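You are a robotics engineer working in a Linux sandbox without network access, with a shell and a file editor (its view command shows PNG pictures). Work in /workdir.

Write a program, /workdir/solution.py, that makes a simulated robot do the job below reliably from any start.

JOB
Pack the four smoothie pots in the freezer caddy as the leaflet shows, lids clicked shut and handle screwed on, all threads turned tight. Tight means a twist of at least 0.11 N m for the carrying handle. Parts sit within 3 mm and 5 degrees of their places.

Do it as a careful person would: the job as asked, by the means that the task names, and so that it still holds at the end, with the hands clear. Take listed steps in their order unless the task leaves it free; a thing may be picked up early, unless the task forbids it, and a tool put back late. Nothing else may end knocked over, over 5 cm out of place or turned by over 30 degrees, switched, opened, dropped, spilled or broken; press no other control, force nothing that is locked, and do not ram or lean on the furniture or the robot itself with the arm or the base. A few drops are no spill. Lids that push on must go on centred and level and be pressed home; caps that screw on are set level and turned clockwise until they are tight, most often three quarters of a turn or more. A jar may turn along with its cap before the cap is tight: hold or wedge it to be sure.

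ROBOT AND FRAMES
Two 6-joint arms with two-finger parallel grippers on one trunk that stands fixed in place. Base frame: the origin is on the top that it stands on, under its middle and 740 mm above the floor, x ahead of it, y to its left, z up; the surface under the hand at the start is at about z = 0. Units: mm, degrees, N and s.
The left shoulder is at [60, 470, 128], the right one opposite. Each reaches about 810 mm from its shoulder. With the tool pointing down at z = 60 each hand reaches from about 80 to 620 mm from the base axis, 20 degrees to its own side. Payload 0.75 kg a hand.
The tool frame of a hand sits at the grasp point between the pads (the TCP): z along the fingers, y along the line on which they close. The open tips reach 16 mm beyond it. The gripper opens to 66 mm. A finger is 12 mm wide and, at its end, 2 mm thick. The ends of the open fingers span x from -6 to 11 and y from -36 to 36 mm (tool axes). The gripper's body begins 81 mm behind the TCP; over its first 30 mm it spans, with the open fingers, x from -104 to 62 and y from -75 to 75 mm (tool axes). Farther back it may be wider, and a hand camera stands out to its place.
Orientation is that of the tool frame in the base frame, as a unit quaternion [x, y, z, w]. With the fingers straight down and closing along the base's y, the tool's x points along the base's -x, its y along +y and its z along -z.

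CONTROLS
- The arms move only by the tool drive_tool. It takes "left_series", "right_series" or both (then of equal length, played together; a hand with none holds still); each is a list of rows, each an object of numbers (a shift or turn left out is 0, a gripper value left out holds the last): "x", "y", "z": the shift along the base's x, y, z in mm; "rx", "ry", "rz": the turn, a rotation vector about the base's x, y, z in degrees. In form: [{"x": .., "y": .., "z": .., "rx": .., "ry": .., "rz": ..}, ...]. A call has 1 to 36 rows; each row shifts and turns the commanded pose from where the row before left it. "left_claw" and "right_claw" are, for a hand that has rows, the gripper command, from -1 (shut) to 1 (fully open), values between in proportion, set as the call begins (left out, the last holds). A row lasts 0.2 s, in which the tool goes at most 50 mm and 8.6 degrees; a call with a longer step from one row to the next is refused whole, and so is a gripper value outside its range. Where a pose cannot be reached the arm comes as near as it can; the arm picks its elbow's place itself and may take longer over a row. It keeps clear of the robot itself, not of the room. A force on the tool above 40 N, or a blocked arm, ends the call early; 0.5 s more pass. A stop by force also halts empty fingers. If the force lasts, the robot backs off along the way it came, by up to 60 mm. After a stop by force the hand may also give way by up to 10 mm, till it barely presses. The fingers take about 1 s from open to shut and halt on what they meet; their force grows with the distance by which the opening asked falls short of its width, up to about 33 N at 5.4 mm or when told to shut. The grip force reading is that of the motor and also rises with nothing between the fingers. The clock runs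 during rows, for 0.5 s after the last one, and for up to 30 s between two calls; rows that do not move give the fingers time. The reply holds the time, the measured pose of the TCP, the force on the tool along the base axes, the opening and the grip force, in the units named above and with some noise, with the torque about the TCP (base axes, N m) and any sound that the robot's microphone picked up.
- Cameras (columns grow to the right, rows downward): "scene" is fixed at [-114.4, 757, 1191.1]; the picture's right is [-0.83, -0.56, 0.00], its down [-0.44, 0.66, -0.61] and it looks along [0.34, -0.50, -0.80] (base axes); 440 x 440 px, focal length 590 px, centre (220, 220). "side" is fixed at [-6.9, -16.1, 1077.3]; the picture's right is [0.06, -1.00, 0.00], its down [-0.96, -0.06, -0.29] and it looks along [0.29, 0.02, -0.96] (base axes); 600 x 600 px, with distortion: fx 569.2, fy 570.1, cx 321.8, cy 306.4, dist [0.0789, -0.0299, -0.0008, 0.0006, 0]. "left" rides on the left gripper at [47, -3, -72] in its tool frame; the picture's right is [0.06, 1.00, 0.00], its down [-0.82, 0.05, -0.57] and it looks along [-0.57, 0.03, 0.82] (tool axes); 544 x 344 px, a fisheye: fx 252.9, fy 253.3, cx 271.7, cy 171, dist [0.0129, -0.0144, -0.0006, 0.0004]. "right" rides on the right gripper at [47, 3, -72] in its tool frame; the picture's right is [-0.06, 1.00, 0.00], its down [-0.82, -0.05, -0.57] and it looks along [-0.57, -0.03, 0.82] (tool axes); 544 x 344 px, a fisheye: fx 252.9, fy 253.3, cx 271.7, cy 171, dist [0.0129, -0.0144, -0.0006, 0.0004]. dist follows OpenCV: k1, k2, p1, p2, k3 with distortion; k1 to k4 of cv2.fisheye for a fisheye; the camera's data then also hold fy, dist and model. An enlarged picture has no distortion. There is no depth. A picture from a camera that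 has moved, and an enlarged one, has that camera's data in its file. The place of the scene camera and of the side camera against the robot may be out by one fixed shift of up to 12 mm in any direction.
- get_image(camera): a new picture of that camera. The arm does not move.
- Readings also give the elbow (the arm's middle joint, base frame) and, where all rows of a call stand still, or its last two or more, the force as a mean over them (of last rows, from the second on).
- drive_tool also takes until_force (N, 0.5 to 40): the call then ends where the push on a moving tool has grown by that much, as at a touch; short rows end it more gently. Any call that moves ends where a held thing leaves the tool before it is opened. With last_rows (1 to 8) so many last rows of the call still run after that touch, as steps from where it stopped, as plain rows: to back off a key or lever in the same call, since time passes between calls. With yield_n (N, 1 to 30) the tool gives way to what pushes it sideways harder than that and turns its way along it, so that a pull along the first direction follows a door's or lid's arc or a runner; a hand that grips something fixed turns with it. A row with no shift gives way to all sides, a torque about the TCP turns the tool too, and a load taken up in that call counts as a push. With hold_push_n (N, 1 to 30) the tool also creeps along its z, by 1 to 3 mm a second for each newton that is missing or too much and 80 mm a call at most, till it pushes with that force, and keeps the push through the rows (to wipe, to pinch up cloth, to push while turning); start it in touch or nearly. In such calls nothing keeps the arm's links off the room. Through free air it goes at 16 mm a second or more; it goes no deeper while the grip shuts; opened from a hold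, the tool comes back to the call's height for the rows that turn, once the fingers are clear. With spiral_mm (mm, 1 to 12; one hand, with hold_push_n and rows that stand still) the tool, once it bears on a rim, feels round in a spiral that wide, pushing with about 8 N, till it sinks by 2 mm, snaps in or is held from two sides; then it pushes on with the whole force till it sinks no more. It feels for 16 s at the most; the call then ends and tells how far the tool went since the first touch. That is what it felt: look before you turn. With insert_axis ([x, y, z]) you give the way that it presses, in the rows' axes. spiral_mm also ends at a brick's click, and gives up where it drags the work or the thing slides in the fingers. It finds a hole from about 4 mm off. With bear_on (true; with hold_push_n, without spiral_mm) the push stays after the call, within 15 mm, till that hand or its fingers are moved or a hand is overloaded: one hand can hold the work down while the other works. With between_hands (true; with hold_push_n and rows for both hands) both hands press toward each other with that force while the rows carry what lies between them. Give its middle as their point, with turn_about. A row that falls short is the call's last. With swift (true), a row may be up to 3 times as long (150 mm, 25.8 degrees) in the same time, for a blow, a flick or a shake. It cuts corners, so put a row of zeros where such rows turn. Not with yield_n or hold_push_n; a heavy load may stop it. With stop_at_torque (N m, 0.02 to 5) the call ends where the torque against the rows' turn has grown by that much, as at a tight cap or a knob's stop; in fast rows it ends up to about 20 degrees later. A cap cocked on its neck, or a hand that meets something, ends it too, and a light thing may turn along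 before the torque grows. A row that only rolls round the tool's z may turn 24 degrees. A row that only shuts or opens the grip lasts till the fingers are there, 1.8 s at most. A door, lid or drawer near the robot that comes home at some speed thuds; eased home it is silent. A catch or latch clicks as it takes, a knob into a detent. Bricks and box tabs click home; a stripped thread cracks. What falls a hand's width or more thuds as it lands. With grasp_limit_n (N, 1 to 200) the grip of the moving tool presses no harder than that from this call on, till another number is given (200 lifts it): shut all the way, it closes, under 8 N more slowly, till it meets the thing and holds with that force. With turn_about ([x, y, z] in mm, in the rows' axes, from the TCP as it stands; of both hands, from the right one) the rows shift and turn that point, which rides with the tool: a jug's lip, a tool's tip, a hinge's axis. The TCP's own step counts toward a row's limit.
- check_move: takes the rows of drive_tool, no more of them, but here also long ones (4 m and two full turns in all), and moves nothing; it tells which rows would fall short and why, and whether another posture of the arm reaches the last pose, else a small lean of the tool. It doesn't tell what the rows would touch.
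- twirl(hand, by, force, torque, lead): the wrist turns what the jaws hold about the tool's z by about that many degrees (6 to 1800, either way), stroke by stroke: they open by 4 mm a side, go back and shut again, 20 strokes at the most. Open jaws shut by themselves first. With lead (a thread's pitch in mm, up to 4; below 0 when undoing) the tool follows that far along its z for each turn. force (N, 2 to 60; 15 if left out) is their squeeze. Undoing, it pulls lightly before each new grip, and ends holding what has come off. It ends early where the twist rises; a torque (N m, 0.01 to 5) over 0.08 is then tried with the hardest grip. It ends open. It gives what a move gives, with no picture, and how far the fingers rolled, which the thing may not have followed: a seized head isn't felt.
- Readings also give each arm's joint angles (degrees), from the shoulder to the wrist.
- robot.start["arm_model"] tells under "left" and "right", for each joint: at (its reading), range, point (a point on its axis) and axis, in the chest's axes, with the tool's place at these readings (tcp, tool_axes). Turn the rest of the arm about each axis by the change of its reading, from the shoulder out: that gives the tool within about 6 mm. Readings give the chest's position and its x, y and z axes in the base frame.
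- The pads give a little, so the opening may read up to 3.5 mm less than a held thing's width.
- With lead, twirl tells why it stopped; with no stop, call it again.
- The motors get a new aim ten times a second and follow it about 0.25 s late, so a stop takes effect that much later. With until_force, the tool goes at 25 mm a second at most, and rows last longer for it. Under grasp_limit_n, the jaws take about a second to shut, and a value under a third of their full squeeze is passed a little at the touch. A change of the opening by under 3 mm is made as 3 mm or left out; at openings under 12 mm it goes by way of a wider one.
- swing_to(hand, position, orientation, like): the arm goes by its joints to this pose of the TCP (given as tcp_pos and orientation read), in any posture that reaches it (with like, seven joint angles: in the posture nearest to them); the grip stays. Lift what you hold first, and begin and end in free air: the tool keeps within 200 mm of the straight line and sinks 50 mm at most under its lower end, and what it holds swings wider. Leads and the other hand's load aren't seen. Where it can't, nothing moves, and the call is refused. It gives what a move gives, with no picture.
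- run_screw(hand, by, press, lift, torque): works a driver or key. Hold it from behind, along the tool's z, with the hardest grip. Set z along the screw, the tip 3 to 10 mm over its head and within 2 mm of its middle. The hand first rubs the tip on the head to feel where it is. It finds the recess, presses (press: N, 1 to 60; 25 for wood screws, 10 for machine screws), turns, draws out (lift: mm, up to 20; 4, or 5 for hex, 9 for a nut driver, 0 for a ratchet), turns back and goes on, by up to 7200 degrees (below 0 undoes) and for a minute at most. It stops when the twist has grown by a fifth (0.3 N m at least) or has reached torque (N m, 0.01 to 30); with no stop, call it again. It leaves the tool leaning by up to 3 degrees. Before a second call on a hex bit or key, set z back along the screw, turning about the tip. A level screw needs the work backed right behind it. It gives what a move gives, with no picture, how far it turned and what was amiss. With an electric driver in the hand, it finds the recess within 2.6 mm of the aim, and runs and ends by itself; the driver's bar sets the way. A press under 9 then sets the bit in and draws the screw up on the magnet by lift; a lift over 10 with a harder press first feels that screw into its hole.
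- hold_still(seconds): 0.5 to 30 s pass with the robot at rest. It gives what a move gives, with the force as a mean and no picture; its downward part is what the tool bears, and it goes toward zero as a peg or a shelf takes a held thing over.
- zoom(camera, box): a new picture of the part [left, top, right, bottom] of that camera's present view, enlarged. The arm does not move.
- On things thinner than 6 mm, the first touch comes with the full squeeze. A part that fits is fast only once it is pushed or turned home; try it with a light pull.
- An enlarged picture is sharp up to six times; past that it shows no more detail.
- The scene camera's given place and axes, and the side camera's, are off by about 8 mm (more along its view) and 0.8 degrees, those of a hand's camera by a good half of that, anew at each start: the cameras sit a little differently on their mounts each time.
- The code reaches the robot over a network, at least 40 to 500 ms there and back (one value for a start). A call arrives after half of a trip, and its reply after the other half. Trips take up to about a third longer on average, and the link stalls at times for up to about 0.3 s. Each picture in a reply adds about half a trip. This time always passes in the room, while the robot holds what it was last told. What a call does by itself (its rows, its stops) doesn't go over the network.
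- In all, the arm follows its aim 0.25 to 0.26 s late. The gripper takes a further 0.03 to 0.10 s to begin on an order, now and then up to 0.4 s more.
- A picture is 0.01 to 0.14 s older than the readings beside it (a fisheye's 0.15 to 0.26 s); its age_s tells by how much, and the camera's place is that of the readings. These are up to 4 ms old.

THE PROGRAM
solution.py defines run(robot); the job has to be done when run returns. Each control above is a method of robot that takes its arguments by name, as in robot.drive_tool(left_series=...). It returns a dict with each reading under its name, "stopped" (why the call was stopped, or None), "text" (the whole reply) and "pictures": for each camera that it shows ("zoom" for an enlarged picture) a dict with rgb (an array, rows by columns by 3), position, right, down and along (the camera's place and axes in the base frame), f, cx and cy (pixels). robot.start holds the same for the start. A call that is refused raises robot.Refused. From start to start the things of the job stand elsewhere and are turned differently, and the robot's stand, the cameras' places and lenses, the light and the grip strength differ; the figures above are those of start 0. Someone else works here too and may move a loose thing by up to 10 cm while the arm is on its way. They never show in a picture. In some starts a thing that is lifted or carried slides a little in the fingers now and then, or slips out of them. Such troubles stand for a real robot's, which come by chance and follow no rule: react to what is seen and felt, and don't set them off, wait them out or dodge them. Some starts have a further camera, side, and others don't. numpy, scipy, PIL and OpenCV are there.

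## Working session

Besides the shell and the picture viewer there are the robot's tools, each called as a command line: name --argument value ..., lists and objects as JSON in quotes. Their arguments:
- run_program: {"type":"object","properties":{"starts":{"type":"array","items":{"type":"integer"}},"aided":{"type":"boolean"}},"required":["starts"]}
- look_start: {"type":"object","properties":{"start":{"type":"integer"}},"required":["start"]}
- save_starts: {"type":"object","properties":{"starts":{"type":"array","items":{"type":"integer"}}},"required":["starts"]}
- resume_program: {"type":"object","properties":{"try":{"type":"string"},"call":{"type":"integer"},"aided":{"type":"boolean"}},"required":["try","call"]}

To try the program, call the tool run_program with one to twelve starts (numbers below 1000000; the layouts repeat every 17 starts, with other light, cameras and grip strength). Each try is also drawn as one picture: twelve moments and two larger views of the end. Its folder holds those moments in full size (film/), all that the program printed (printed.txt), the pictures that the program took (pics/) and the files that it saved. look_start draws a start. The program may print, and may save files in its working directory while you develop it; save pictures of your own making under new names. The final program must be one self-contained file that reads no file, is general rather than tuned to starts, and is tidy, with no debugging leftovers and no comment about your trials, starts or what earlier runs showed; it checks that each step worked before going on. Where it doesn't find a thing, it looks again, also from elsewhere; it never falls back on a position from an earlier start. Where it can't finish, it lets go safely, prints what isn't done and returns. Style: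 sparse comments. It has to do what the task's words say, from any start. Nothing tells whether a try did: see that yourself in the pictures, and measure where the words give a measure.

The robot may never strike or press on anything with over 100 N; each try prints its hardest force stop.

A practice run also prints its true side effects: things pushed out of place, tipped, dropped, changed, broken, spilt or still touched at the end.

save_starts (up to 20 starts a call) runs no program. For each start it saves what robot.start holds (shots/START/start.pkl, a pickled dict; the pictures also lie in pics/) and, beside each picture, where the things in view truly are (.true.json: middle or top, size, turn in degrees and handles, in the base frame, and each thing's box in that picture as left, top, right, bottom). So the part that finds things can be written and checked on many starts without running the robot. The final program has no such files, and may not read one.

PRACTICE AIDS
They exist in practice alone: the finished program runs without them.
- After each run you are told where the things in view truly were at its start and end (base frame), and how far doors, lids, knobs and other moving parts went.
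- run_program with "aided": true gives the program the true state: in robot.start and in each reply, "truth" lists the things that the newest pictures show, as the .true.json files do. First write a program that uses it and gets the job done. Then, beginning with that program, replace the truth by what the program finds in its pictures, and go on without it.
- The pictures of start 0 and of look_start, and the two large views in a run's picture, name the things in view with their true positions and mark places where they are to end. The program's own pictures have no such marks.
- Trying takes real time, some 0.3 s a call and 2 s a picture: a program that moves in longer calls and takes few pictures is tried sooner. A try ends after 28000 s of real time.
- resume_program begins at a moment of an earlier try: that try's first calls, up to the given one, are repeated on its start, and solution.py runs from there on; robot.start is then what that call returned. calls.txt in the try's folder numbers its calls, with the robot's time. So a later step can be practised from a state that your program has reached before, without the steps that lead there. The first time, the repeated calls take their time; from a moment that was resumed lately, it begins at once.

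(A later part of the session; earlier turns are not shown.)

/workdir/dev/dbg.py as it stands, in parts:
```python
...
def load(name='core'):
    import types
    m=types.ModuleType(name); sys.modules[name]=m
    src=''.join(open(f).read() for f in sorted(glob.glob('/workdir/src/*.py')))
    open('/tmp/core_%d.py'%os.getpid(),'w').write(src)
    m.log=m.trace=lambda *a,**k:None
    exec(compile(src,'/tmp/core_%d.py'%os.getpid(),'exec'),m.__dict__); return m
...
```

```bash
cd /workdir; cat src/j_job.py; cat dev/exp.py dev/off.py dev/dbg.py dev/drops.py dev/vis.py
```

```text
# ---------------------------------------------------------------- the job

LID_SHUT = 75.0
HANDLE_SEATED = 85.4
TIGHT = 0.26  # N m as read, which includes about 0.06 of the wrist's friction
STROKE_END = 150.0
TRIES = 6


class Job(Hands):
    """The leaflet's steps, each with its check."""

    def __init__(self, robot):
        super().__init__(robot)
        self.centres = {well: np.array(at, float) for well, at in [*WELLS.items(), ("stud", (0, 0))]}
        self.doubts = []

    def seat(self, well, height):
        """A place in the caddy's frame."""
        return frame(pos=(*self.centres[well], height))

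    def sight(self, arm, target):
        """One look at the load and the caddy; gives the tool pose that puts the load at the target."""
        view = arm.look(box=[112, 0, 432, 320])
        self.in_hand(arm, view)
        caddy = self.see_caddy(view)
        if caddy is None:
            raise Trouble("the caddy is not where it was")
        log("  load at", (inverse(caddy) @ arm.load.pose)[:3, 3] - target[:3, 3], truth=(arm.load, target))  #dev
        return caddy @ target @ inverse(arm.load.held)

    def line_up(self, arm, target, above, across, along):
        """Moves and looks in turn till the load is seen this far above its target; gives the tool pose at the target."""
        for slack in (1, 1, 1, 1, 1.3, 1.6, 2, 2, 2):
            goal = self.sight(arm, target)
            pose = self.raised(arm, goal, goal[2, 3] + above)
            miss = difference(pose, arm.pose)
            if max(norm(miss[:2]) / across, abs(miss[2]) / along, norm(miss[3:]) / 2) < slack:
                log("  lined up", miss, arm.q)  #dev
                return goal
            arm.settle(pose, 0.75 * across, 0.75 * along, 8)
        raise Trouble("the %s can't be lined up with its place" % arm.load.kind.name)

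    def hover(self, arm, target, over, across=0.8):
        """Brings the load over its target, with its foot at the height over; gives the tool pose at the target."""
        foot = target[2, 3] - arm.load.kind.half
        goal = self.room.caddy @ target @ inverse(arm.load.held)
        self.travel(arm, self.raised(arm, goal, goal[2, 3] + RIM + 20 - foot))
        goal = self.sight(arm, target)
        arm.go(self.raised(arm, goal, goal[2, 3] + over + 2 - foot), 10)
        arm.settle(self.raised(arm, goal, goal[2, 3] + over - foot), across, 1.2, 4)
        return self.line_up(arm, target, over - foot, across, 1.5)

    def seated(self, thing, well, height, spread):
        """Looks whether a part is at its place; gives how far it is off, as a pose in the place's frame, or None."""
        kind, seat = thing.kind, self.seat(well, height)
        arm = self.active or self.nearest(self.room.caddy[:3, 3])
        self.face(arm, carry(self.room.caddy, seat[:3, 3]) + UP * 20, 220 if kind is HANDLE else 160, 32 if kind is HANDLE else 20)
        view = arm.look(box=[150, 0, 394, 244])
        caddy = self.see_caddy(view)
        if caddy is None:
            raise Trouble("the caddy is not where it was")
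        first = caddy @ seat
        pose = fit(kind, [view], slide(kind, view, first, 2 if kind is POT else 8)[0], spread, first=first)[0]
        share, off = agreement(kind, [view], pose), inverse(first) @ pose
        log("  seated", kind.name, round(share, 2), off[:3, 3], "tilt", round(tilt_of(off), 1), "arm frame", ((pose - first)[:3, 3] @ yawed(arm.azimuth(first[:3, 3])))[:2], arm.side, thing.grip and thing.grip.lean, view=(kind, pose, view), truth=(thing, seat))  #dev
        if share < 0.3:
            return None
        thing.pose, thing.measured = self.room.caddy @ seat @ off, True
        return off

    def put_pot(self, pot, well):
        arm, target = self.fetch(pot, self.seat(well, WELL_FLOOR + POT.half), well)
        goal = self.hover(arm, target, DECK + 3.5)
        depth = DECK - WELL_FLOOR
        for height in (depth - 1, depth - 6):
            arm.settle(moved(goal, UP * height), 0.8, 2, 4)
        goal = self.sight(arm, target)
        if (arm.pose - goal)[2, 3] > depth - 2.5:
            raise Trouble("the pot does not enter its well")
        arm.go(goal, 6)
        self.let_go(arm, 2 * POT.radius + 10)

    def pot_is_in(self, pot, well):
        off = self.seated(pot, well, WELL_FLOOR + POT.half, (1, 1, 1, 1, 1, 1))
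        if off is None or norm(off[:3, 3]) > 3 or tilt_of(off) > 3:
            return False
        self.centres[well] += np.clip(0.75 * off[:2, 3], -1, 1)
        return True

    def put_filling(self, thing, well):
        """The fingers don't fit into the pot: they lower the part as far as they can and let it go there."""
        arm, target = self.fetch(thing, self.seat(well, RIM + 3), well)
        goal = self.hover(arm, target, RIM + 4, 1.2)
        width = 2 * thing.kind.radius + 2.5
        corners = np.array([finger_points(width, side)[:8].reshape(2, 4, 3) for side in (-1, 1)])
        fingers = carry(inverse(thing.held), np.linspace(corners[:, 0], corners[:, 1], 43).reshape(-1, 3))
        lower = target[2, 3] - RIM - 2.5 + fingers[norm(fingers[:, :2]) > POT_INSIDE - 2, 2].min()
        target[2, 3] -= lower
        arm.go(moved(goal, UP * (2.5 - lower)), 5)
        arm.settle(moved(goal, -UP * lower), 0.5, 0.9, 4)
        self.line_up(arm, target, 0, 0.6, 1.1)
        arm.load, thing.pose, thing.held = None, arm.pose @ thing.held, None
        before = arm.pose  #dev
        arm.jaws(width)
        log("  opened", arm.width, width, difference(arm.pose, before))  #dev
        arm.jaws(arm.width - 6)
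        self.rise(arm, 25, 8)

    def filling_is_in(self, thing, well):
        kind = thing.kind
        height = POT_BED + kind.half + (0 if kind is BLOCKS[well] else 2 * BLOCKS[well].half)
        off = self.seated(thing, well, height, (5, 5, 0.3, 2, 2, 10))
        if off is not None and (norm(off[:2, 3]) > 3 or tilt_of(off) > 5):
            self.doubts.append("the %s is not within 3 mm and 5 degrees of its place" % kind.name)
        return off is not None

    def put_lid(self, lid, well):
        arm, target = self.fetch(lid, self.seat(well, LID_SHUT + 2.5), well)
        for each in self.arms:
            each.sounds.clear()
        goal = self.hover(arm, target, RIM + 3)
        arm.go(goal, 4)
        self.let_go(arm, OPEN)

    def lid_is_on(self, lid, well):
        off = self.seated(lid, well, LID_SHUT + 1, (3, 3, 2, 5, 5, 1))
        return off is not None and norm(off[:2, 3]) < 2.5 and off[2, 3] < 3 and tilt_of(off) < 3.5

    def clicked(self):
        return any(re.search("snap|click", sound) for arm in self.arms for sound in arm.sounds)

    def press_lid(self, well):
        """Presses a lid home with the fingertips, harder and harder till it clicks."""
        lid = next(thing for thing in self.room.in_well(well) if thing.kind is LID)

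        def poses():
            for arm, lean, yaw in product(self.arms, range(0, 41, 8), (0, -45, 45)):
                tool = arm.posed(carry(lid.pose, [0, 0, LID.half]), yaw, lean)
                tool[:3, 3] -= tool[:3, :3] @ [6.0 * (lean > 0), 0, TIP]
                q = arm.solve(moved(tool, UP * 12))
                if q is not None and self.room.gap(carry(tool, hand_points(20)), self.room.in_well(well)) > 4:
                    yield lean / 10 + abs(yaw) / 90 + max(65 - q[2], 0) ** 2 / 300 + 2 * (arm is not self.active), arm, tool

        strain, *choice = least(poses())
        if strain == np.inf:
            raise Trouble("no hand can reach the lid")
        arm, tool = choice
        self.travel(arm, self.raised(arm, tool, tool[2, 3] + 25), 20)
        arm.settle(moved(tool, UP * 6), 1.2, 2, 6)
        arm.go(tool, 3)
        q = arm.solve(tool)
        for force in (8, 13, 18, 23, 28, 33):
            arm.bear_down(q, force)
            log("  press", force, difference(arm.pose, tool)[:3], arm.force, arm.sounds)  #dev
            if self.clicked() or arm.force[2] > 35:
                break
        arm.go(moved(tool, UP * 15), 6)
        if not self.clicked():
            raise Trouble("the lid does not click shut")

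    def put_handle(self, handle, well):
        arm, target = self.fetch(handle, self.seat(well, HANDLE_SEATED))
        goal = self.hover(arm, target, STUD + 3.5)
        for height in (11, 7, 4, 2):
            miss = arm.settle(self.raised(arm, goal, goal[2, 3] + height), 0.8, 2, 2)
            log("  handle down", height, miss, arm.force)  #dev
        goal = self.sight(arm, target)
        if (arm.pose - goal)[2, 3] > 7:
            raise Trouble("the handle does not go onto the stud")
        self.stroke(arm)
        self.let_go(arm, 54)

    def handle_is_on(self, handle, well):
        off = self.seated(handle, well, HANDLE_SEATED, (0.5, 0.5, 3, 1, 1, 1))
        return off is not None and norm(off[:2, 3]) < 2.5 and off[2, 3] < 6 and tilt_of(off) < 4

    def stroke(self, arm):
        """One clockwise stroke with a light push; tells whether the twist rose."""
        arm.bear_down(arm.q, 2)
        free = arm.roll(arm.q[5] + STROKE_END, 4, stop_at_torque=0.1)
        log("  stroke", free, arm.q, arm.twist, arm.force, arm.pose[2, 3])  #dev
        return not free

    def tighten(self, arm):
        """Creeps on till the twist has read tight twice; tells whether it did."""
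        firm = 0
        for _ in range(14):
            arm.roll(2, 1, rest=3)
            log("  tighten", arm.q[5], arm.twist, arm.width)  #dev
            firm += arm.twist > TIGHT
            if firm == 2 or arm.twist > 1.4 * TIGHT:
                return True
        return False

    def screw_handle(self):
        handle = self.room.in_well("stud")[0]
        arm, held = handle.grip.arm, handle.grip.held

        def tool(spin):
            pose = arm.posed(self.room.caddy[:3, 3] + UP * handle.at[2], spin)
            return self.leaned(arm, frame(pose[:3, :3], pose[:3, 3] - pose[:3, :3] @ held[:3, 3]), handle.at + UP * 35, 4)

        self.travel(arm, self.raised(arm, tool(0), tool(0)[2, 3] + 45), 54)
        arm.go(moved(tool(0), UP * 3), 8)
        for _ in range(10):
            arm.go_joints(np.r_[arm.q[:5], STROKE_END], 30)
            view = arm.look(box=[112, 0, 432, 320])
            caddy = self.see_caddy(view)
            if caddy is None:
                raise Trouble("the caddy is not where it was")
            pose, share = fit(HANDLE, [view], caddy @ self.seat("stud", handle.at[2]), (0.3, 0.3, 2, 0.3, 0.3, 1))
            handle.pose = self.room.caddy @ inverse(caddy) @ pose
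            log("  handle", round(share, 2), (inverse(caddy) @ pose)[:3, 3], view=(HANDLE, pose, view))  #dev
            arm.settle(tool(STROKE_END), 0.8, 2, 6)
            arm.jaws(0, grasp_limit_n=HANDLE.force)
            if abs(arm.width + 1 - 2 * HANDLE.radius) > 4:
                raise Trouble("the handle is not between the fingers")
            tight = self.stroke(arm) and self.tighten(arm)
            arm.jaws(54)
            if tight:
                break
        self.rise(arm, 45, 8)
        if not tight or not self.handle_is_on(handle, "stud") or handle.at[2] > HANDLE_SEATED + 1.8:
            raise Trouble("the handle is not screwed down tight")

    def place(self, kind, well, put, check):
        """Brings a part of this kind to its place, unless a mishap has already left it there."""
        place = carry(self.room.caddy, self.seat(well, 0)[:3, 3])
        thing = min((thing for thing in self.room.things if thing.kind is kind and not thing.well),
                    key=lambda thing: norm((thing.at - place)[:2]))
        if not (norm((thing.at - place)[:2]) < 50 and check(thing, well)):
            put(thing, well)
            if not check(thing, well):
                raise Trouble("the %s is not in its place" % kind.name)
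        thing.well = well

    def steps(self):
        yield "calibrating the arms", self.calibrate
        yield "finding the parts", self.take_stock
        for well in WELLS:
            yield "pot in the %s well" % well, partial(self.place, POT, well, self.put_pot, self.pot_is_in)
        for well, kind in [*BLOCKS.items(), *FRUIT.items()]:
            yield "%s in its pot" % kind.name, partial(self.place, kind, well, self.put_filling, self.filling_is_in)
        for well in WELLS:
            yield "lid on the %s pot" % well, partial(self.place, LID, well, self.put_lid, self.lid_is_on)
            yield "that lid clicked shut", partial(self.press_lid, well)
        yield "handle on the stud", partial(self.place, HANDLE, "stud", self.put_handle, self.handle_is_on)
        yield "handle turned tight", self.screw_handle

    def recover(self):
        """Puts back what a hand still holds, and gets the hand clear."""
        arm = self.active
        if arm is None:
            return
        thing = arm.load
        arm.drive([STILL])
        if thing is not None:
            if abs(arm.width + 2 - thing.grip.width) < 6:
                self.rise(arm, 30, 8)
                self.set_down(arm, thing.origin)
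                return
            thing.assume(carry(arm.pose, thing.held[:3, 3]))
            arm.load, thing.held = None, None
        elif arm.width > 8:
            arm.jaws(min(OPEN, arm.width + (12 if carry(arm.pose, PINCH)[2] < 60 or arm.pose[2, 3] > 110 else 0)))
        self.rise(arm, 40, 10)

    def persist(self, step):
        """Does a step, trying again after a mishap."""
        for attempt in range(TRIES):
            try:
                if attempt:
                    self.recover()
                    if self.room.bare is not None:
                        self.check_caddy(self.active or self.arms[0])
                return step()
            except Trouble as trouble:
                log("TROUBLE", trouble)  #dev
                last = trouble
        raise last

    def stand_clear(self):
        for _ in range(3):
            try:
                if self.active is not None:
                    self.recover()
                    self.park(self.active)
                return
            except Trouble as trouble:
                print("While clearing the hands:", trouble)


def run(robot):
    job = Job(robot)
    steps = list(job.steps())
    try:
        while steps:
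            job.persist(steps[0][1])
            steps.pop(0)
    except Trouble as trouble:
        print("Stopped because %s. Not done: %s." % (trouble, "; ".join(name for name, _ in steps)))
    job.stand_clear()
    for doubt in job.doubts:
        print("Not right:", doubt)
    if not steps and not job.doubts:
        print("The caddy is packed.")
import sys
sys.path.insert(0,'/workdir/dev')
from vis import *
out=open('out.txt','w'); os.makedirs('v',exist_ok=True); N=[0]; TR=[]; CALLS=[0]; T0=time.time()
TRUTH=[None]
def truth_rel(thing,seat):
    T=TRUTH[0]
    if not T: return ()
    cad=[t for t in T if 'caddy' in t['name']]
    if not cad: return ()
    c=frame(yawed(cad[0]['yaw']),[*cad[0]['centre'][:2],0]); n=thing.kind.name
    K=[carry(inverse(c),t['centre'])-seat[:3,3] for t in T if (t['name']=='freezer pot' if n=='pot' else n in t['name'])]
    K=[k for k in K if norm(k[:2])<30]
    return ('TRUE',K[0]) if K else ()
def P(*a,view=None,truth=None):
    if truth: a=a+truth_rel(*truth)
    if view is not None:
        N[0]+=1; a=a+('#%d'%N[0],); k,p,v=view
        cv2.imwrite('v/%03d.jpg'%N[0],draw(k,p,v,None) if k is not None else v.rgb[...,::-1])
        cv2.imwrite('v/%03d.png'%N[0],v.rgb[...,::-1])
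        d=vd(v); d['data']={a:b for a,b in d['data'].items() if a!='rgb'}; pickle.dump((k and k.name,p,d),open('v/%03d.pkl'%N[0],'wb'))
    print('%4d'%CALLS[0],*a,file=out,flush=True)
C.log=P
tf=open('trace.txt','w')
def tr(a,begin,goal,aim,heading): print(a.side[0],*np.r_[begin,goal,aim,a.q,heading,a.reply[a.side+'_contact_force']].round(3),file=tf,flush=True)
C.trace=tr
class Counted:
    def __init__(s,r,base=0): s.r=r; s.start=r.start; s.Refused=r.Refused; CALLS[0]=base
    def __getattr__(s,n):
        f=getattr(s.r,n)
        def g(**k):
            CALLS[0]+=1; r=f(**k)
            if n in('zoom','get_image'): TRUTH[0]=r.get('truth')
            ex=[l for l in r['text'].split('\n') if l.strip() and not any(w in l for w in('clock','left_','right_','chest','joints allow','icture','truth'))]
            if ex and n not in('zoom','get_image'): P('   text',n,ex)
            return r
        return g
import io,traceback
class Pk(pickle.Pickler):
    def persistent_id(s,o): return o.name if isinstance(o,Kind) else 'ROBOT' if isinstance(o,Counted) else None
def save(J,fn,i=0):
    for a in J.arms: a.reply={k:v for k,v in a.reply.items() if k!='pictures'}
    with open(fn,'wb') as f: Pk(f).dump((J.__dict__,CALLS[0],i))
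def restore(robot,fn):
    R=Counted(robot)
    class U(pickle.Unpickler):
        def persistent_load(s,n): return R if n=='ROBOT' else KINDS[n]
    J=Job.__new__(Job); d,CALLS[0],i=U(open(fn,'rb')).load(); J.__dict__.update(d); return J,i
def play(robot,fn=None,stop=99):
    J,i0=restore(robot,fn) if fn else (Job(Counted(robot)),0)
    try:
        for i,(name,f) in enumerate(J.steps()):
            if i<i0: continue
            if i>=stop: break
            P('=== STEP',i,name,'t=%.0f'%max(a.reply.get('clock',0) for a in J.arms),'real %.0f'%(time.time()-T0)); save(J,'s%02d.pkl'%i,i); J.persist(f)
        if stop==99: J.stand_clear()
    except SystemExit: pass
    except Exception as e: P('FAILED',traceback.format_exc())
    save(J,'end.pkl',i); P('end',J.doubts); return J
import sys,os
sys.path.insert(0,'/workdir/dev'); os.makedirs('/tmp/off',exist_ok=True); os.chdir('/tmp/off')
from exp import *
class Fake:
    start=None; Refused=Exception
def st(run,name='end'):
    d=rd(run)
    return restore(Fake(),d+'/'+name+'.pkl')[0]
C.log=lambda *a,view=None,truth=None:print(*a)
def getv(run,n):
    d=rd(run)
    k,p,v=pickle.load(open(d+'/v/%03d.pkl'%n,'rb')); v['data']['rgb']=cv2.imread(d+'/v/%03d.png'%n)[...,::-1].copy()
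    return k and KINDS[k],p,dv(C,v)
def lines(run): return open(rd(run)+'/out.txt').read().split('\n')
def show(run,ns,cols=4,scale=.5,out='/tmp/m.png'):
    d=rd(run)
    ims=[]
    for n in ns:
        im=cv2.imread(d+'/v/%03d.jpg'%n); s=int(640*scale); im=cv2.resize(im,(s,s*im.shape[0]//im.shape[1]),interpolation=cv2.INTER_AREA)
        c=np.zeros((s,s,3),np.uint8); c[:im.shape[0]]=im[:s]; cv2.putText(c,str(n),(2,14),0,.5,(0,255,255)); ims.append(c)
    ims+=[ims[0]*0]*(-len(ims)%cols)
    cv2.imwrite(out,np.vstack([np.hstack(ims[i:i+cols]) for i in range(0,len(ims),cols)]))
def rd(run):
    if isinstance(run,tuple): return '/workdir/runs/%03d_start%d'%run
    return glob.glob('/workdir/runs/%03d_*'%run)[0]
def showm(items,cols=4,scale=.5,out='/tmp/m.png',ext='jpg'):
    ims=[]; s=int(640*scale)
    for run,n in items:
        im=cv2.imread(rd(run)+'/v/%03d.%s'%(n,ext)); im=cv2.resize(im,(s,s*im.shape[0]//im.shape[1]),interpolation=cv2.INTER_AREA)
        c=np.zeros((s,s,3),np.uint8); c[:im.shape[0]]=im[:s]; cv2.putText(c,'%s #%d'%(run,n),(2,14),0,.5,(0,255,255)); ims.append(c)
    ims+=[ims[0]*0]*(-len(ims)%cols)
    cv2.imwrite(out,np.vstack([np.hstack(ims[i:i+cols]) for i in range(0,len(ims),cols)]))
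import sys, pickle, glob, os, time, numpy as np, cv2
np.set_printoptions(suppress=True, linewidth=200, precision=2)
def load(name='core'):
    import types
    m=types.ModuleType(name); sys.modules[name]=m
    src=''.join(open(f).read() for f in sorted(glob.glob('/workdir/src/*.py')))
    open('/tmp/core_%d.py'%os.getpid(),'w').write(src)
    m.log=m.trace=lambda *a,**k:None
    exec(compile(src,'/tmp/core_%d.py'%os.getpid(),'exec'),m.__dict__); return m
def vd(v): return dict(data=v.data,pose=v.pose,tool=v.tool,width=v.width,q=getattr(v,'q',None),cast=getattr(v,'cast',None))
def dv(C,d):
    v=C.View(d['data'],d['pose'],d['tool'],d['width']); v.q=d['q']; v.cast=d.get('cast'); return v
import sys,re; sys.path.insert(0,'/workdir/dev')
from off import *
def nums(s): return np.array([float(x) for x in re.findall(r'-?\d+\.?\d*',s)])
def table(run):
    L=lines(run); last=None; op=None
    for l in L:
        if ' in hand' in l: last=l
        if ' load at' in l: at=l
        if 'lined up' in l: lu=l
        if ' opened' in l: op=l
        if ' gripped' in l: gr=l
        if ' seated' in l and op:
            k,p,v=getv(run,int(last.split('#')[1])); k2,p2,v2=getv(run,int(l.split('#')[1]))
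            hid=[carry(p,k.cloud)]; cad=st(run,'s%02d'%(6)).room.caddy
            c1=fit_caddy(v,cad,(10,6,4,3),.3,hid)[0]; c2=fit_caddy(v2,cad,(10,6,4,3),.3)[0]
            a=inverse(c1)@p; b=inverse(c2)@p2; T=(inverse(c1)@v.tool)[:3,:3]
            y=unit(T[:,1]*[1,1,0]); x=np.cross(UP,y); R=np.c_[x,y]
            creep=nums(op.split('[')[1])[:3]@cad[:3,:3] if '[' in op else np.zeros(3)
            off=nums(l.split('[')[1].split(']')[0])
            print(run,'%-10s'%k.name[:9],'lean %5.1f'%np.degrees(np.arcsin(T[:,2]@-x)),'h %4.1f'%(a[2,3]-b[2,3]),'move',(b-a)[:3,3]@R,'creep',creep@R,'tilt',np.degrees(a[:3,2]@R),'end',off@R,'held',(inverse(v.tool)@p)[:3,3],'w',gr.split(' w ')[1][:4],op.split()[2])
            op=None
for a in sys.argv[1:]: table(eval(a))
import sys; sys.path.insert(0,'/workdir/dev')
from dbg import *
from mont import mont
C=load(); globals().update({k:v for k,v in C.__dict__.items() if not k.startswith('__')})
KINDS={k.name:k for k in [POT,LID,HANDLE,*BLOCKS.values(),*FRUIT.values()]}
def draw(kind,pose,v,size=300,txt='',im=None):
    im=v.rgb[...,::-1].copy() if im is None else im
    for p in outline(kind,pose,v)[1]: cv2.circle(im,(int((p[0]-.5)*16),int((p[1]-.5)*16)),22,(0,255,255) if kind.name not in('mango','banana') else (255,0,0),-1,cv2.LINE_AA,4)
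    if size: im=cv2.resize(im,(size,size*im.shape[0]//im.shape[1]),interpolation=cv2.INTER_AREA); cv2.putText(im,txt,(2,12),0,.42,(0,255,255))
    return im
def datasets():
    for f in sorted(glob.glob('/workdir/runs/01[01]_start*/data.pkl')): yield f.split('_start')[1].split('/')[0],pickle.load(open(f,'rb'))
def truth_of(D,name,at):
    T=[t for t in D['truth'] if name in t['name'] and not(name=='pot' and 'lid' in t['name']) and norm((t['centre']+D['shift']-at)[:2])<20]
    return T[0] if T else None
```

```bash
cd /workdir; python dev/drops.py 24,1 24,2 19 2>&1 | tail -30; ls runs | tail; ls runs/024_start1; nproc; free -g
```

```text
(24, 1) spinach b  lean  16.1 h 50.6 move [-0.15 -0.01] creep [-0.45  0.43] tilt [ 0.02 -0.02] end [ 0.17 -0.01] held [-0.51  0.02 16.06] w 37.2 43.3
(24, 1) carrot bl  lean   0.1 h 50.2 move [-0.84  0.02] creep [-0.83  0.21] tilt [0.1  0.16] end [-0.29 -0.01] held [-0.32 -0.02 16.29] w 37.6 43.3
(24, 1) raspberry  lean  -0.6 h 49.2 move [ 0.52 -0.58] creep [-0.98 -0.06] tilt [-0.59  0.12] end [ 1.24 -0.69] held [ 0.19  0.04 16.52] w 37.2 43.3
(24, 1) blueberry  lean  -0.1 h 50.5 move [0.01 0.12] creep [-0.69 -0.22] tilt [-0.1  0.2] end [0.52 0.12] held [-0.62  0.03 15.2 ] w 37.6 43.7
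(24, 1) banana     lean  15.8 h 20.0 move [-1.   -2.36] creep [-0.73  0.31] tilt [-0.21 -0.01] end [-0.51 -2.68] held [ 1.52 -0.02 18.34] w 26.6 30.4
(24, 1) mango      lean  -0.3 h 13.5 move [ 0.71 -0.86] creep [-0.73  0.17] tilt [-0.39  0.07] end [ 1.18 -0.84] held [-2.03 -0.29 20.99] w 20.9 23.9
(24, 1) strawberr  lean   0.3 h 28.2 move [ 5.79 -1.08] creep [-0.59 -0.07] tilt [ 0.31 -0.16] end [ 5.78 -1.07] held [-0.56  0.24  7.64] w 26.2 31.2
(24, 1) kiwi       lean  -0.2 h 23.3 move [ 0.21 -2.  ] creep [-0.57 -0.04] tilt [-0.21 -0.22] end [ 0.58 -1.78] held [ 0.18 -0.22 18.49] w 29.6 35.0
(24, 2) spinach b  lean  16.6 h 49.1 move [ 0.17 -0.01] creep [ 0.34 -0.43] tilt [ 0.58 -0.16] end [-0.05  0.62] held [ 0.66 -0.06 17.05] w 37.4 43.4
(24, 2) carrot bl  lean  32.4 h 51.8 move [-0.46 -0.22] creep [0.75 0.45] tilt [0.33 0.37] end [-0.86 -0.52] held [ 1.79  0.07 15.47] w 37.7 43.7
(24, 2) raspberry  lean  -0.3 h 47.5 move [ 2.98 -2.47] creep [0.4  0.28] tilt [-0.34 -0.16] end [ 3.11 -2.33] held [ 1.01 -0.05 17.58] w 37.4 43.4
(24, 2) blueberry  lean   8.2 h 48.6 move [-0.07 -0.05] creep [ 1.33 -0.03] tilt [0.18 0.02] end [-0.47  0.18] held [-0.34 -0.04 16.84] w 37.4 43.4
(24, 2) banana     lean  16.0 h 21.5 move [-1.73  0.15] creep [ 0.31 -0.35] tilt [ 0.05 -0.1 ] end [-2.08  0.11] held [ 0.7  -0.01 18.26] w 25.9 31.0
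(24, 2) mango      lean  15.7 h 17.1 move [ 1.2  -0.64] creep [-0.12  0.15] tilt [-0.25  0.14] end [ 1.69 -0.48] held [ 2.69  0.08 18.07] w 20.6 23.8
(24, 2) strawberr  lean   0.0 h 26.8 move [1.22 0.57] creep [ 1.31 -1.08] tilt [ 0.01 -0.11] end [0.82 0.83] held [ 0.45 -0.02  7.97] w 26.6 30.7
(24, 2) kiwi       lean   7.9 h 25.5 move [-0.03 -0.14] creep [ 0.05 -0.14] tilt [-0.1 -0.2] end [-0.4  -0.18] held [ 0.14 -0.03 16.1 ] w 30.0 34.1
19 spinach b  lean  -1.0 h 50.7 move [-0.58  0.07] creep [0. 0.] tilt [ 0.04 -0.05] end [0.08 0.21] held [-1.05 -0.35 16.67] w 37.7 43.7
19 carrot bl  lean  -0.6 h 48.5 move [-0.02  1.46] creep [0. 0.] tilt [-0.06 -0.04] end [0.55 0.43] held [ 0.16 -0.29 18.27] w 37.7 42.8
19 raspberry  lean  15.0 h 52.0 move [4.86 0.48] creep [0. 0.] tilt [ 0.46 -0.07] end [3.3  0.02] held [ 0.62 -0.29 16.63] w 37.5 43.7
19 blueberry  lean  -0.9 h 51.7 move [-0.21  1.12] creep [0. 0.] tilt [0.03 0.01] end [0.92 0.32] held [-0.85 -0.31 17.83] w 37.5 43.5
19 banana     lean  -0.6 h 17.8 move [1.25 0.74] creep [0. 0.] tilt [-0.47  0.03] end [2.01 0.62] held [ 1.14 -0.44 20.9 ] w 26.0 30.1
19 mango      lean  -0.5 h 16.4 move [0.11 2.7 ] creep [0. 0.] tilt [-0.22 -0.15] end [0.75 1.18] held [-1.1  -0.11 19.62] w 21.2 24.2
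19 strawberr  lean  19.4 h 25.8 move [-4.28 -0.5 ] creep [0. 0.] tilt [-0.36 -0.02] end [-2.89 -0.32] held [-0.99 -0.21 10.88] w 25.8 30.8
19 kiwi       lean  -1.3 h 24.0 move [-1.43  1.57] creep [0. 0.] tilt [-0.35  0.05] end [0.37 0.88] held [-0.46 -0.43 17.2 ] w 30.1 34.0
017_start1
018_start0
019_start0
020_start0
021_start0
022_start0
023_start0
024_start1
024_start2
024_start3
calls.txt
end.pkl
film
film.png
out.txt
pics
printed.txt
s00.pkl
s01.pkl
s02.pkl
s03.pkl
s04.pkl
s05.pkl
s06.pkl
s07.pkl
s08.pkl
s09.pkl
s10.pkl
s11.pkl
s12.pkl
s13.pkl
s14.pkl
s15.pkl
s16.pkl
s17.pkl
s18.pkl
s19.pkl
s20.pkl
s21.pkl
s22.pkl
s23.pkl
solution.py
trace.txt
v
2
               total        used        free      shared  buff/cache   available
Mem:               3           0           3           0           0           3
Swap:              0           0           0
```

```bash
cd /workdir; ls shots | head -30; python - <<'E'
import json,glob
f=sorted(glob.glob('shots/0/pics/*side*.true.json'))
print(f)
for t in json.load(open(f[0])) if isinstance(json.load(open(f[0])),list) else json.load(open(f[0])).items(): print(t)
E
```

```text
0
1
10
11
12
13
14
15
16
2
3
4
5
6
7
8
9
['shots/0/pics/000_side.true.json']
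('time_s', 0.0)
('things', [{'name': 'freezer caddy', 'centre': [251.0, 6.0, 24.0], 'size': [190.0, 190.0, 48.0], 'yaw': -170.0, 'tilt': 0, 'foot_top_z': [0.0, 48.0], 'box': [258, 282, 369, 392]}, {'name': 'freezer pot', 'centre': [467.0, 333.0, 39.0], 'size': [53.0, 53.0, 62.0], 'yaw': 172.0, 'tilt': 0, 'foot_top_z': [8.0, 70.0], 'box': [136, 199, 167, 226]}, {'name': 'frozen spinach block', 'centre': [237.0, -195.0, 19.0], 'size': [41.0, 41.0, 22.0], 'yaw': -163.0, 'tilt': 0, 'foot_top_z': [8.0, 30.0], 'box': [406, 338, 429, 361]}, {'name': 'banana chunk', 'centre': [346.0, -229.0, 20.0], 'size': [28.0, 28.0, 24.0], 'yaw': -16.0, 'tilt': 0, 'foot_top_z': [8.0, 32.0], 'box': [427, 288, 443, 305]}, {'name': 'freezer pot', 'centre': [440.0, 180.0, 39.0], 'size': [53.0, 53.0, 62.0], 'yaw': -90.0, 'tilt': 0, 'foot_top_z': [8.0, 70.0], 'box': [227, 224, 242, 254]}, {'name': 'frozen carrot block', 'centre': [298.0, -317.0, 19.0], 'size': [41.0, 41.0, 22.0], 'yaw': 88.0, 'tilt': 0, 'foot_top_z': [8.0, 30.0], 'box': [470, 311, 494, 333]}, {'name': 'mango cube', 'centre': [133.0, -161.0, 11.0], 'size': [22.0, 22.0, 22.0], 'yaw': 3.0, 'tilt': 0, 'foot_top_z': [0.0, 22.0], 'box': [391, 398, 404, 410]}, {'name': 'freezer pot', 'centre': [350.0, 270.0, 39.0], 'size': [53.0, 53.0, 62.0], 'yaw': -90.0, 'tilt': 0, 'foot_top_z': [8.0, 70.0], 'box': [160, 258, 196, 294]}, {'name': 'frozen raspberry block', 'centre': [467.0, -186.0, 19.0], 'size': [41.0, 41.0, 22.0], 'yaw': -164.0, 'tilt': 0, 'foot_top_z': [8.0, 30.0], 'box': [403, 228, 416, 249]}, {'name': 'hulled strawberry', 'centre': [420.0, -296.0, 22.0], 'size': [29.0, 28.0, 27.0], 'yaw': 130.0, 'tilt': 0, 'foot_top_z': [8.0, 35.0], 'box': [462, 256, 477, 271]}, {'name': 'freezer pot', 'centre': [350.0, 197.0, 39.0], 'size': [53.0,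 53.0, 62.0], 'yaw': 68.0, 'tilt': 0, 'foot_top_z': [8.0, 70.0], 'box': [200, 260, 233, 296]}, {'name': 'frozen blueberry block', 'centre': [437.0, -370.0, 16.0], 'size': [41.0, 41.0, 22.0], 'yaw': -41.0, 'tilt': 18, 'foot_top_z': [-3.0, 36.0], 'box': [494, 257, 517, 268]}, {'name': 'kiwi chunk', 'centre': [369.0, -340.0, 17.0], 'size': [32.0, 32.0, 18.0], 'yaw': -179.0, 'tilt': 0, 'foot_top_z': [8.0, 26.0], 'box': [482, 279, 501, 297]}, {'name': 'pot lid', 'centre': [342.0, 385.0, 14.0], 'size': [59.0, 59.0, 12.0], 'yaw': 6.0, 'tilt': 0, 'foot_top_z': [8.0, 20.0], 'box': [113, 277, 139, 297]}, {'name': 'pot lid', 'centre': [209.0, 365.0, 13.0], 'size': [59.0, 59.0, 12.0], 'yaw': 175.0, 'tilt': 13, 'foot_top_z': [-1.0, 26.0], 'box': [105, 333, 139, 364]}, {'name': 'pot lid', 'centre': [199.0, 265.0, 11.0], 'size': [59.0, 59.0, 12.0], 'yaw': 100.0, 'tilt': 10, 'foot_top_z': [-1.0, 23.0], 'box': [158, 341, 191, 372]}])
```

```bash
cd /workdir; grep -n "STEP 8 " -A32 runs/024_start2/out.txt | cut -c1-220; head -5 runs/024_start2/calls.txt | cut -c1-300
```

```text
168: 480 === STEP 8 raspberry block in its pot t=898 real 922
169- 483   inspect raspberry block 0.94 [ 444.54 -258.6    20.5 ] tilt 0.2 #71
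170- 485   inspect raspberry block 0.93 [ 444.8  -258.67   19.93] tilt 0.1 #72
171- 485 plan raspberry block direct 0.09035886923865638 ('right', 0) relay inf False
172- 487   above 0.98 [ 0.21  0.01  0.45 -0.02 -0.01  0.03] #73
173- 493   gripped [ 0.31  0.12 -0.59  0.2  -0.1   0.09] w 37.4 [29.88 24.39 93.62 -2.11 60.72  0.5 ]
174- 496   in hand 0.81 [ 1.11  0.03  0.66  0.02  0.01 -0.03] #74
175- 496   caddy 200 208 [ 0.49  0.01  0.1  -0.   -0.09  0.09]
176- 496   load at [ 1.34 -2.49 24.97] TRUE [ 1.06 -3.48 25.  ]
177- 499   in hand 0.8 [ 1.12  0.    0.67  0.03  0.01 -0.04] #75
178- 499   caddy 197 207 [-0.11 -0.12  0.07  0.02 -0.06  0.03]
179- 499   load at [-0.3   0.91 13.34] TRUE [-0.59  0.68 13.  ]
180- 499   lined up [ 0.33 -0.94 -1.29  0.2  -0.2  -0.31] [66.24 36.99 57.52 -2.03 84.27 -0.06]
181- 505   in hand 0.79 [ 1.13 -0.01  0.69  0.03  0.01 -0.04] #76
182- 505   caddy 191 204 [ 0.07  0.09  0.07  0.03 -0.09 -0.01]
183- 505   load at [-1.15  0.04  0.32] TRUE [-0.67 -0.31  0.01]
184- 511   in hand 0.8 [ 1.13 -0.05  0.73  0.04  0.   -0.05] #77
185- 511   caddy 192 202 [ 0.14  0.02  0.19  0.03 -0.14 -0.  ]
186- 511   load at [-0.18 -0.05 -0.48] TRUE [-0.67 -0.31 -0.99]
187- 511   lined up [ 0.07 -0.01  0.49  0.24 -0.31  0.06] [66.16 37.27 60.05 -2.01 81.5   0.25]
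188- 513   opened 43.4 43.3 [-0.42 -0.25  0.06 -0.02  0.02 -0.02]
189- 518   caddy 315 324 [-0.24 -0.23 -0.01 -0.05  0.07  0.02]
190- 518   seated raspberry block 0.74 [ 0.48 -3.85  0.03] tilt 0.2 arm frame [-3.11 -2.33] right 0 TRUE [ 0.97 -4.47 -0.05] #78
191- 518 === STEP 9 blueberry block in its pot t=961 real 981
192- 520   inspect blueberry block 0.95 [ 236.73 -268.04   19.66] tilt 0.5 #79
193- 522   inspect blueberry block 0.93 [ 236.78 -267.99   19.71] tilt 0.4 #80
194- 522 plan blueberry block direct 1.1293362818111734 ('right', 8) relay inf False
195- 524   above 0.94 [-0.09 -0.19 -0.04 -0.02 -0.01  0.06] #81
196- 530   gripped [-0.51  0.45 -0.67 -0.13 -0.29 -0.81] w 37.4 [ 49.53  -7.91 139.56  -1.89  39.08  -0.8 ]
197- 533   in hand 0.79 [-0.24 -0.05 -0.02  0.01 -0.   -0.01] #82
198- 533   caddy 155 170 [ 0.07 -0.09  0.14 -0.07  0.23 -0.01]
199- 533   load at [ 0.39  0.37 25.58] TRUE [ 1.05  0.53 25.  ]
200- 537   in hand 0.79 [-0.24 -0.03 -0.02 -0.01 -0.    0.02] #83
1 0.9 s swing_to
2 3.6 s drive_tool
3 4.6 s swing_to
4 8.1 s drive_tool
5 10.9 s drive_tool
```

```bash
cd /workdir; grep -h "seated" runs/024_start[123]/out.txt | cut -c1-200
```

```text
 118   seated pot 0.61 [-0.19  0.2  -0.19] tilt 0.1 arm frame [-0.04  0.27] left 8 TRUE [-0.47  0.58  0.  ] #12
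 153   seated pot 0.56 [-0.82 -0.15  0.24] tilt 0.2 arm frame [-0.78  0.28] left 24 TRUE [-0.42  0.51  0.  ] #19
 189   seated pot 0.7 [-0.52 -0.6  -0.3 ] tilt 0.1 arm frame [-0.73 -0.32] left 0 TRUE [-1.58 -0.44  0.  ] #26
 229   seated pot 0.6 [-0.23 -0.41  0.08] tilt 0.1 arm frame [-0.37 -0.29] left 16 TRUE [-0.49  0.46  0.  ] #35
 259   seated spinach block 0.21 [ 0.14 -0.09 -0.03] tilt 0.2 arm frame [-0.17 -0.02] right 16 TRUE [-0.33  0.43 -0.05] #42
 267   seated spinach block 0.13 [ 0.15 -0.08 -0.02] tilt 0.5 arm frame [-0.17 -0.03] right 16 TRUE [-0.33  0.43 -0.05] #43
 348   seated spinach block 0.63 [ 0.28  0.   -0.03] tilt 0.4 arm frame [ 0.23 -0.15] left 16 TRUE [-0.33  0.43 -0.05] #52
 383   seated carrot block 0.73 [-0.21  0.2  -0.02] tilt 0.2 arm frame [ 0.29 -0.01] right 0 TRUE [-0.81  0.65 -0.05] #59
 415   seated raspberry block 0.59 [ 1.42  0.   -0.03] tilt 0.6 arm frame [-1.24 -0.69] right 0 TRUE [ 0.84  0.95 -0.05] #67
 473   seated blueberry block 0.61 [ 0.36 -0.39 -0.08] tilt 0.4 arm frame [-0.52  0.12] right 0 TRUE [-0.36 -0.24 -0.05] #80
 501   seated banana 0.79 [1.18 2.46 0.1 ] tilt 1.0 arm frame [ 0.52 -2.68] right 16 TRUE [ 0.77  3.39 -0.15] #88
 550   seated mango 0.64 [1.18 0.84 0.  ] tilt 0.8 arm frame [-0.31 -1.41] right 0 TRUE [1.23 1.58 0.1 ] #101
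 619   seated strawberry 0.27 [ 5.54 -1.97 -0.01] tilt 0.4 arm frame [-5.8  -0.96] right 0 TRUE [ 5.84  0.77 -2.6 ] #113
 627   seated strawberry 0.39 [ 5.28 -3.07 -0.04] tilt 0.3 arm frame [-6.11  0.12] right 0 TRUE [ 5.84  0.77 -2.6 ] #114
 659   seated kiwi 0.83 [ 1.49  1.13 -0.08] tilt 1.6 arm frame [-0.6  -1.78] right 0 TRUE [ 0.71  1.73 -0.3 ] #122
 685   seated lid 0.75 [-0.24 -0.24  0.79] tilt 0.4 arm frame [-0.33 -0.06] left 8 #128
 727   seated lid 0.83 [ 0.24 -0.13  0.88] tilt 0.3 arm frame [-0.26 -0.07] right 24 TRUE [-0.81  0.65  0.  ] #135
 759   seated lid 0.9 [0.32 0.19 0.59] tilt 0.6 arm frame [0.37 0.04] left 0 TRUE [-0.16  0.98  0.  ] #141
 795   seated lid 0.83 [ 0.38 -0.61  0.81] tilt 0.5 arm frame [ 0.13 -0.71] left -16 TRUE [ 0.64 -0.27  0.  ] #147
 954   seated handle 0.47 [-0.02  0.08  3.38] tilt 0.5 arm frame [ 0.06 -0.05] right 0 #168
 120   seated pot 0.62 [ 0.01 -0.28 -0.47] tilt 0.3 arm frame [ 0.26 -0.1 ] left 0 TRUE [-0.42 -0.96  0.  ] #12
 152   seated pot 0.64 [ 0.09 -1.09 -0.31] tilt 0.2 arm frame [ 0.95 -0.53] left 0 TRUE [-0.06 -0.67  0.  ] #19
 190   seated pot 0.58 [-0.47  0.09 -0.04] tilt 0.2 arm frame [-0.25 -0.41] left 0 TRUE [-0.03 -0.33  0.  ] #27
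 220   seated pot 0.6 [ 0.36 -0.86 -0.13] tilt 0.4 arm frame [ 0.93 -0.09] left 8 TRUE [ 0.24 -1.03  0.  ] #34
 262   seated spinach block 0.01 [-0.54  0.31  0.03] tilt 0.5 arm frame [0.05 0.62] right 16 TRUE [-1.42 -0.67 -0.05] #43
 270   seated spinach block 0.01 [-0.55  0.3   0.01] tilt 0.2 arm frame [0.03 0.63] right 16 TRUE [-1.42 -0.67 -0.05] #44
 352   seated spinach block 0.69 [-0.6   0.28  0.07] tilt 0.4 arm frame [-0.    0.67] right 16 TRUE [-1.42 -0.67 -0.05] #53
 391   seated carrot block 0.02 [ 0.9   0.44 -0.02] tilt 0.4 arm frame [ 0.86 -0.52] right 32 TRUE [-0.12  0.15 -0.05] #60
 399   seated carrot block 0.02 [ 0.89  0.52 -0.02] tilt 0.3 arm frame [ 0.92 -0.47] right 32 TRUE [-0.12  0.15 -0.05] #61
 480   seated carrot block 0.57 [ 0.6   0.15 -0.1 ] tilt 1.0 arm frame [0.21 0.58] left 32 TRUE [-0.12  0.15 -0.05] #70
 518   seated raspberry block 0.74 [ 0.48 -3.85  0.03] tilt 0.2 arm frame [-3.11 -2.33] right 0 TRUE [ 0.97 -4.47 -0.05] #78
 547   seated blueberry block 0.68 [0.14 0.48 0.09] tilt 0.5 arm frame [0.47 0.18] right 8 TRUE [ 0.06  0.61 -0.05] #85
 589   seated banana 0.84 [0.79 1.93 0.03] tilt 0.2 arm frame [2.08 0.12] right 16 TRUE [ 0.74  1.15 -0.15] #93
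 642   seated mango 0.63 [-0.47  1.69  0.  ] tilt 0.8 arm frame [-1.66  0.55] left 16 TRUE [-1.03  1.23  0.1 ] #102
 691   seated strawberry 0.51 [-1.13 -0.3   0.02] tilt 0.4 arm frame [-0.82  0.83] right 0 TRUE [-0.67 -0.31  0.4 ] #112
 729   seated kiwi 0.78 [ 0.39  0.21 -0.02] tilt 0.7 arm frame [ 0.4  -0.18] right 8 TRUE [ 0.06  0.61 -0.3 ] #120
 757   seated lid 0.84 [0.1  0.05 0.2 ] tilt 1.1 arm frame [-0.    0.12] left 0 #126
 795   seated lid 0.81 [-0.28  0.79  0.62] tilt 0.8 arm frame [-0.81  0.21] left 0 TRUE [-0.12  0.15  0.  ] #133
 117   seated pot 0.58 [-0.03 -0.65 -0.17] tilt 0.3 arm frame [-0.44 -0.48] left 0 TRUE [ 0. -1.  0.] #12
 146   seated pot 0.45 [ 0.32 -0.27  0.15] tilt 0.3 arm frame [ 0.11 -0.41] left 8 TRUE [1. 0. 0.] #19
 197   seated pot 0.21 [-1.45 -0.69 -0.51] tilt 1.4 arm frame [-1.6   0.17] left 0 TRUE [-2. -3.  8.] #31
 205   seated pot 0.2 [-1.84 -0.59 -0.51] tilt 0.8 arm frame [-1.88  0.46] left 0 TRUE [-2. -3.  8.] #32
 284   seated pot 0.22 [-1.14  0.01  1.25] tilt 1.8 arm frame [1.04 0.45] right 0 TRUE [-2. -3.  8.] #40
 363   seated pot 0.21 [-2.39 -1.   -0.11] tilt 1.0 arm frame [-2.55  0.39] left 0 TRUE [-2. -3.  8.] #48
 439   seated pot 0.19 [-2.07 -0.93 -0.44] tilt 0.9 arm frame [-2.25  0.28] left 0 TRUE [-2. -3.  8.] #56
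```

```bash
cd /workdir; sed -n 505,520p runs/024_start2/calls.txt; cat solution.py; cat > solution.py <<'E'
import sys; sys.path.insert(0,'/workdir/dev')
from exp import *
def rel(r,name):
    T=r['truth']; return [(t['name'],t['centre'],t['tilt'],t['yaw']) for t in T if name in t['name']]
def run(robot):
    r=robot.get_image(camera='right'); print(rel(r,'raspberry'), robot.start['right_width'], robot.start['right_gripper_force'])
    robot.zoom(camera='right',box=[190,60,354,224])
    r=robot.drive_tool(right_series=[{}],right_claw=2*43.3/66-1); print(r['clock'],r['right_width'],r['text'][-300:])
    r=robot.drive_tool(right_series=[{}]*2); print(r['clock'],r['right_width'])
    r=robot.zoom(camera='right',box=[190,60,354,224]); print(rel(r,'raspberry'))
E
```

```text
505 943.8 s zoom
506 945.5 s drive_tool
507 947.1 s drive_tool
508 948.6 s drive_tool
509 950.2 s drive_tool
510 951.9 s drive_tool
511 952.6 s zoom
512 953.7 s drive_tool
513 954.8 s drive_tool
514 956.5 s drive_tool
515 957.6 s drive_tool
516 959.7 s drive_tool
517 961.3 s drive_tool
518 961.9 s zoom
519 965.8 s drive_tool
520 966.6 s zoom
import sys
sys.path.insert(0,'/workdir/dev')
from exp import *
def run(robot): play(robot)
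```

resume_program --try "024_start2" --call 511 --aided true

```text
start 2: the program ran to its end; ended at 956 s after 5 calls; force stops 0; side effects: none; picture: runs/025_start2/film.png
truly, at the start (base frame, mm): freezer caddy middle [322.0, 50.0, 24.0], turned 5.0 degrees; freezer pot middle [480.0, 345.0, 39.0], turned -22.0 degrees; frozen spinach block middle [426.0, -192.0, 19.0], turned 58.0 degrees; banana chunk middle [327.0, -281.0, 20.0], turned -23.0 degrees; freezer pot middle [275.0, 330.0, 39.0], turned 111.0 degrees; frozen carrot block middle [479.0, -96.0, 17.0], turned -60.0 degrees; mango cube middle [275.0, -115.0, 19.0], turned -90.0 degrees; freezer pot middle [350.0, 320.0, 39.0], turned -90.0 degrees; frozen raspberry block middle [449.0, -258.0, 19.0], turned 100.0 degrees; hulled strawberry middle [374.0, -284.0, 22.0], turned -9.0 degrees; freezer pot middle [350.0, 230.0, 39.0], turned -90.0 degrees; frozen blueberry block middle [241.0, -269.0, 19.0], turned 83.0 degrees; kiwi chunk middle [349.0, -204.0, 17.0], turned -91.0 degrees; pot lid middle [384.0, 403.0, 14.0], turned -109.0 degrees; pot lid middle [231.0, 487.0, 6.0], turned -66.0 degrees; pot lid middle [73.0, 309.0, 6.0], turned -51.0 degrees
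truly, at the end (base frame, mm): freezer caddy middle [322.0, 50.0, 24.0], turned 5.0 degrees; freezer pot middle [370.0, 9.0, 45.0], turned -122.0 degrees; frozen spinach block middle [273.0, 89.0, 29.0], turned 49.0 degrees; banana chunk middle [327.0, -281.0, 20.0], turned -23.0 degrees; freezer pot middle [282.0, 2.0, 45.0], turned 79.0 degrees; frozen carrot block middle [362.0, 97.0, 29.0], turned 4.0 degrees; mango cube middle [275.0, -115.0, 19.0], turned -90.0 degrees; freezer pot middle [362.0, 97.0, 45.0], turned -94.0 degrees; frozen raspberry block middle [282.0, -1.0, 29.0], turned 136.0 degrees; hulled strawberry middle [374.0, -284.0, 22.0], turned -9.0 degrees; freezer pot middle [274.0, 89.0, 45.0], turned -111.0 degrees; frozen blueberry block middle [241.0, -269.0, 19.0], turned 83.0 degrees; kiwi chunk middle [349.0, -204.0, 17.0], turned -91.0 degrees; pot lid middle [384.0, 403.0, 14.0], turned -109.0 degrees; pot lid middle [231.0, 487.0, 6.0], turned -66.0 degrees; pot lid middle [73.0, 309.0, 6.0], turned -51.0 degrees
[('frozen raspberry block', [281.0, 2.0, 76.0], 0, 136.0)] 37.4 5.6
954.3 43.4 ht_width: 43.4
right_gripper_force: 0.0
right_joint angles: [66.2, 37.2, 0.0, 60.2, -2.0, 81.5, 0.3]
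right_elbow: [152.1, -260.9, 331.1]
right joints allow a turn about the tool's z of: [170.0, -170.0]
chest position: [-0.1, 0.1, 128.0]
chest axes: [[1.0, 0.0, 0.0], [0.0, 1.0, 0.0], [0.0, 0.0, 1.0]]
955.4 43.4
[('frozen raspberry block', [282.0, -1.0, 29.0], 0, 136.0)]
```

```bash
cd /workdir; ls runs | tail -3; ls runs/025_start2/pics | tail; python - <<'E'
import cv2,glob,numpy as np
f=sorted(glob.glob('/workdir/runs/025_start2/pics/*zoom*.png'))[-2:]
print(f)
cv2.imwrite('/tmp/m.png',np.hstack([cv2.resize(cv2.imread(x),(560,560)) for x in f]))
E
```

```text
024_start2
024_start3
025_start2
565_zoom.json
565_zoom.png
566_right.json
566_right.png
567_zoom.json
567_zoom.png
570_zoom.json
570_zoom.png
['/workdir/runs/025_start2/pics/567_zoom.png', '/workdir/runs/025_start2/pics/570_zoom.png']
```

View /tmp/m.png

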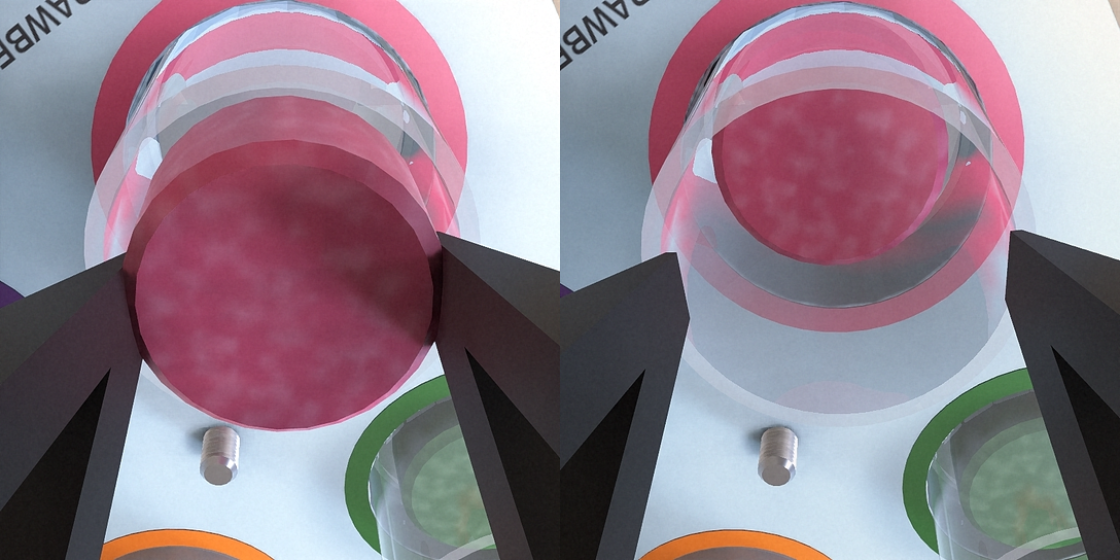

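```bash
cd /workdir; cat > solution.py <<'E'
import sys; sys.path.insert(0,'/workdir/dev')
from exp import *
def rel(r,name):
    T=r['truth']; return [(t['centre'],t['tilt'],t['yaw']) for t in T if name in t['name']]
def run(robot):
    def z(): return rel(robot.zoom(camera='right',box=[190,60,354,224]),'raspberry')
    for lim in (3,1):
        r=robot.drive_tool(right_series=[{}]*3,right_claw=-1,grasp_limit_n=lim); print(lim,r['clock'],r['right_width'],r['right_gripper_force'],z())
    r=robot.drive_tool(right_series=[{}],right_claw=2*43.3/66-1); print(r['clock'],r['right_width'],r['stopped'])
    r=robot.drive_tool(right_series=[{}]*2); print(r['clock'],r['right_width'],z())
E
```

```text
(no output)
```

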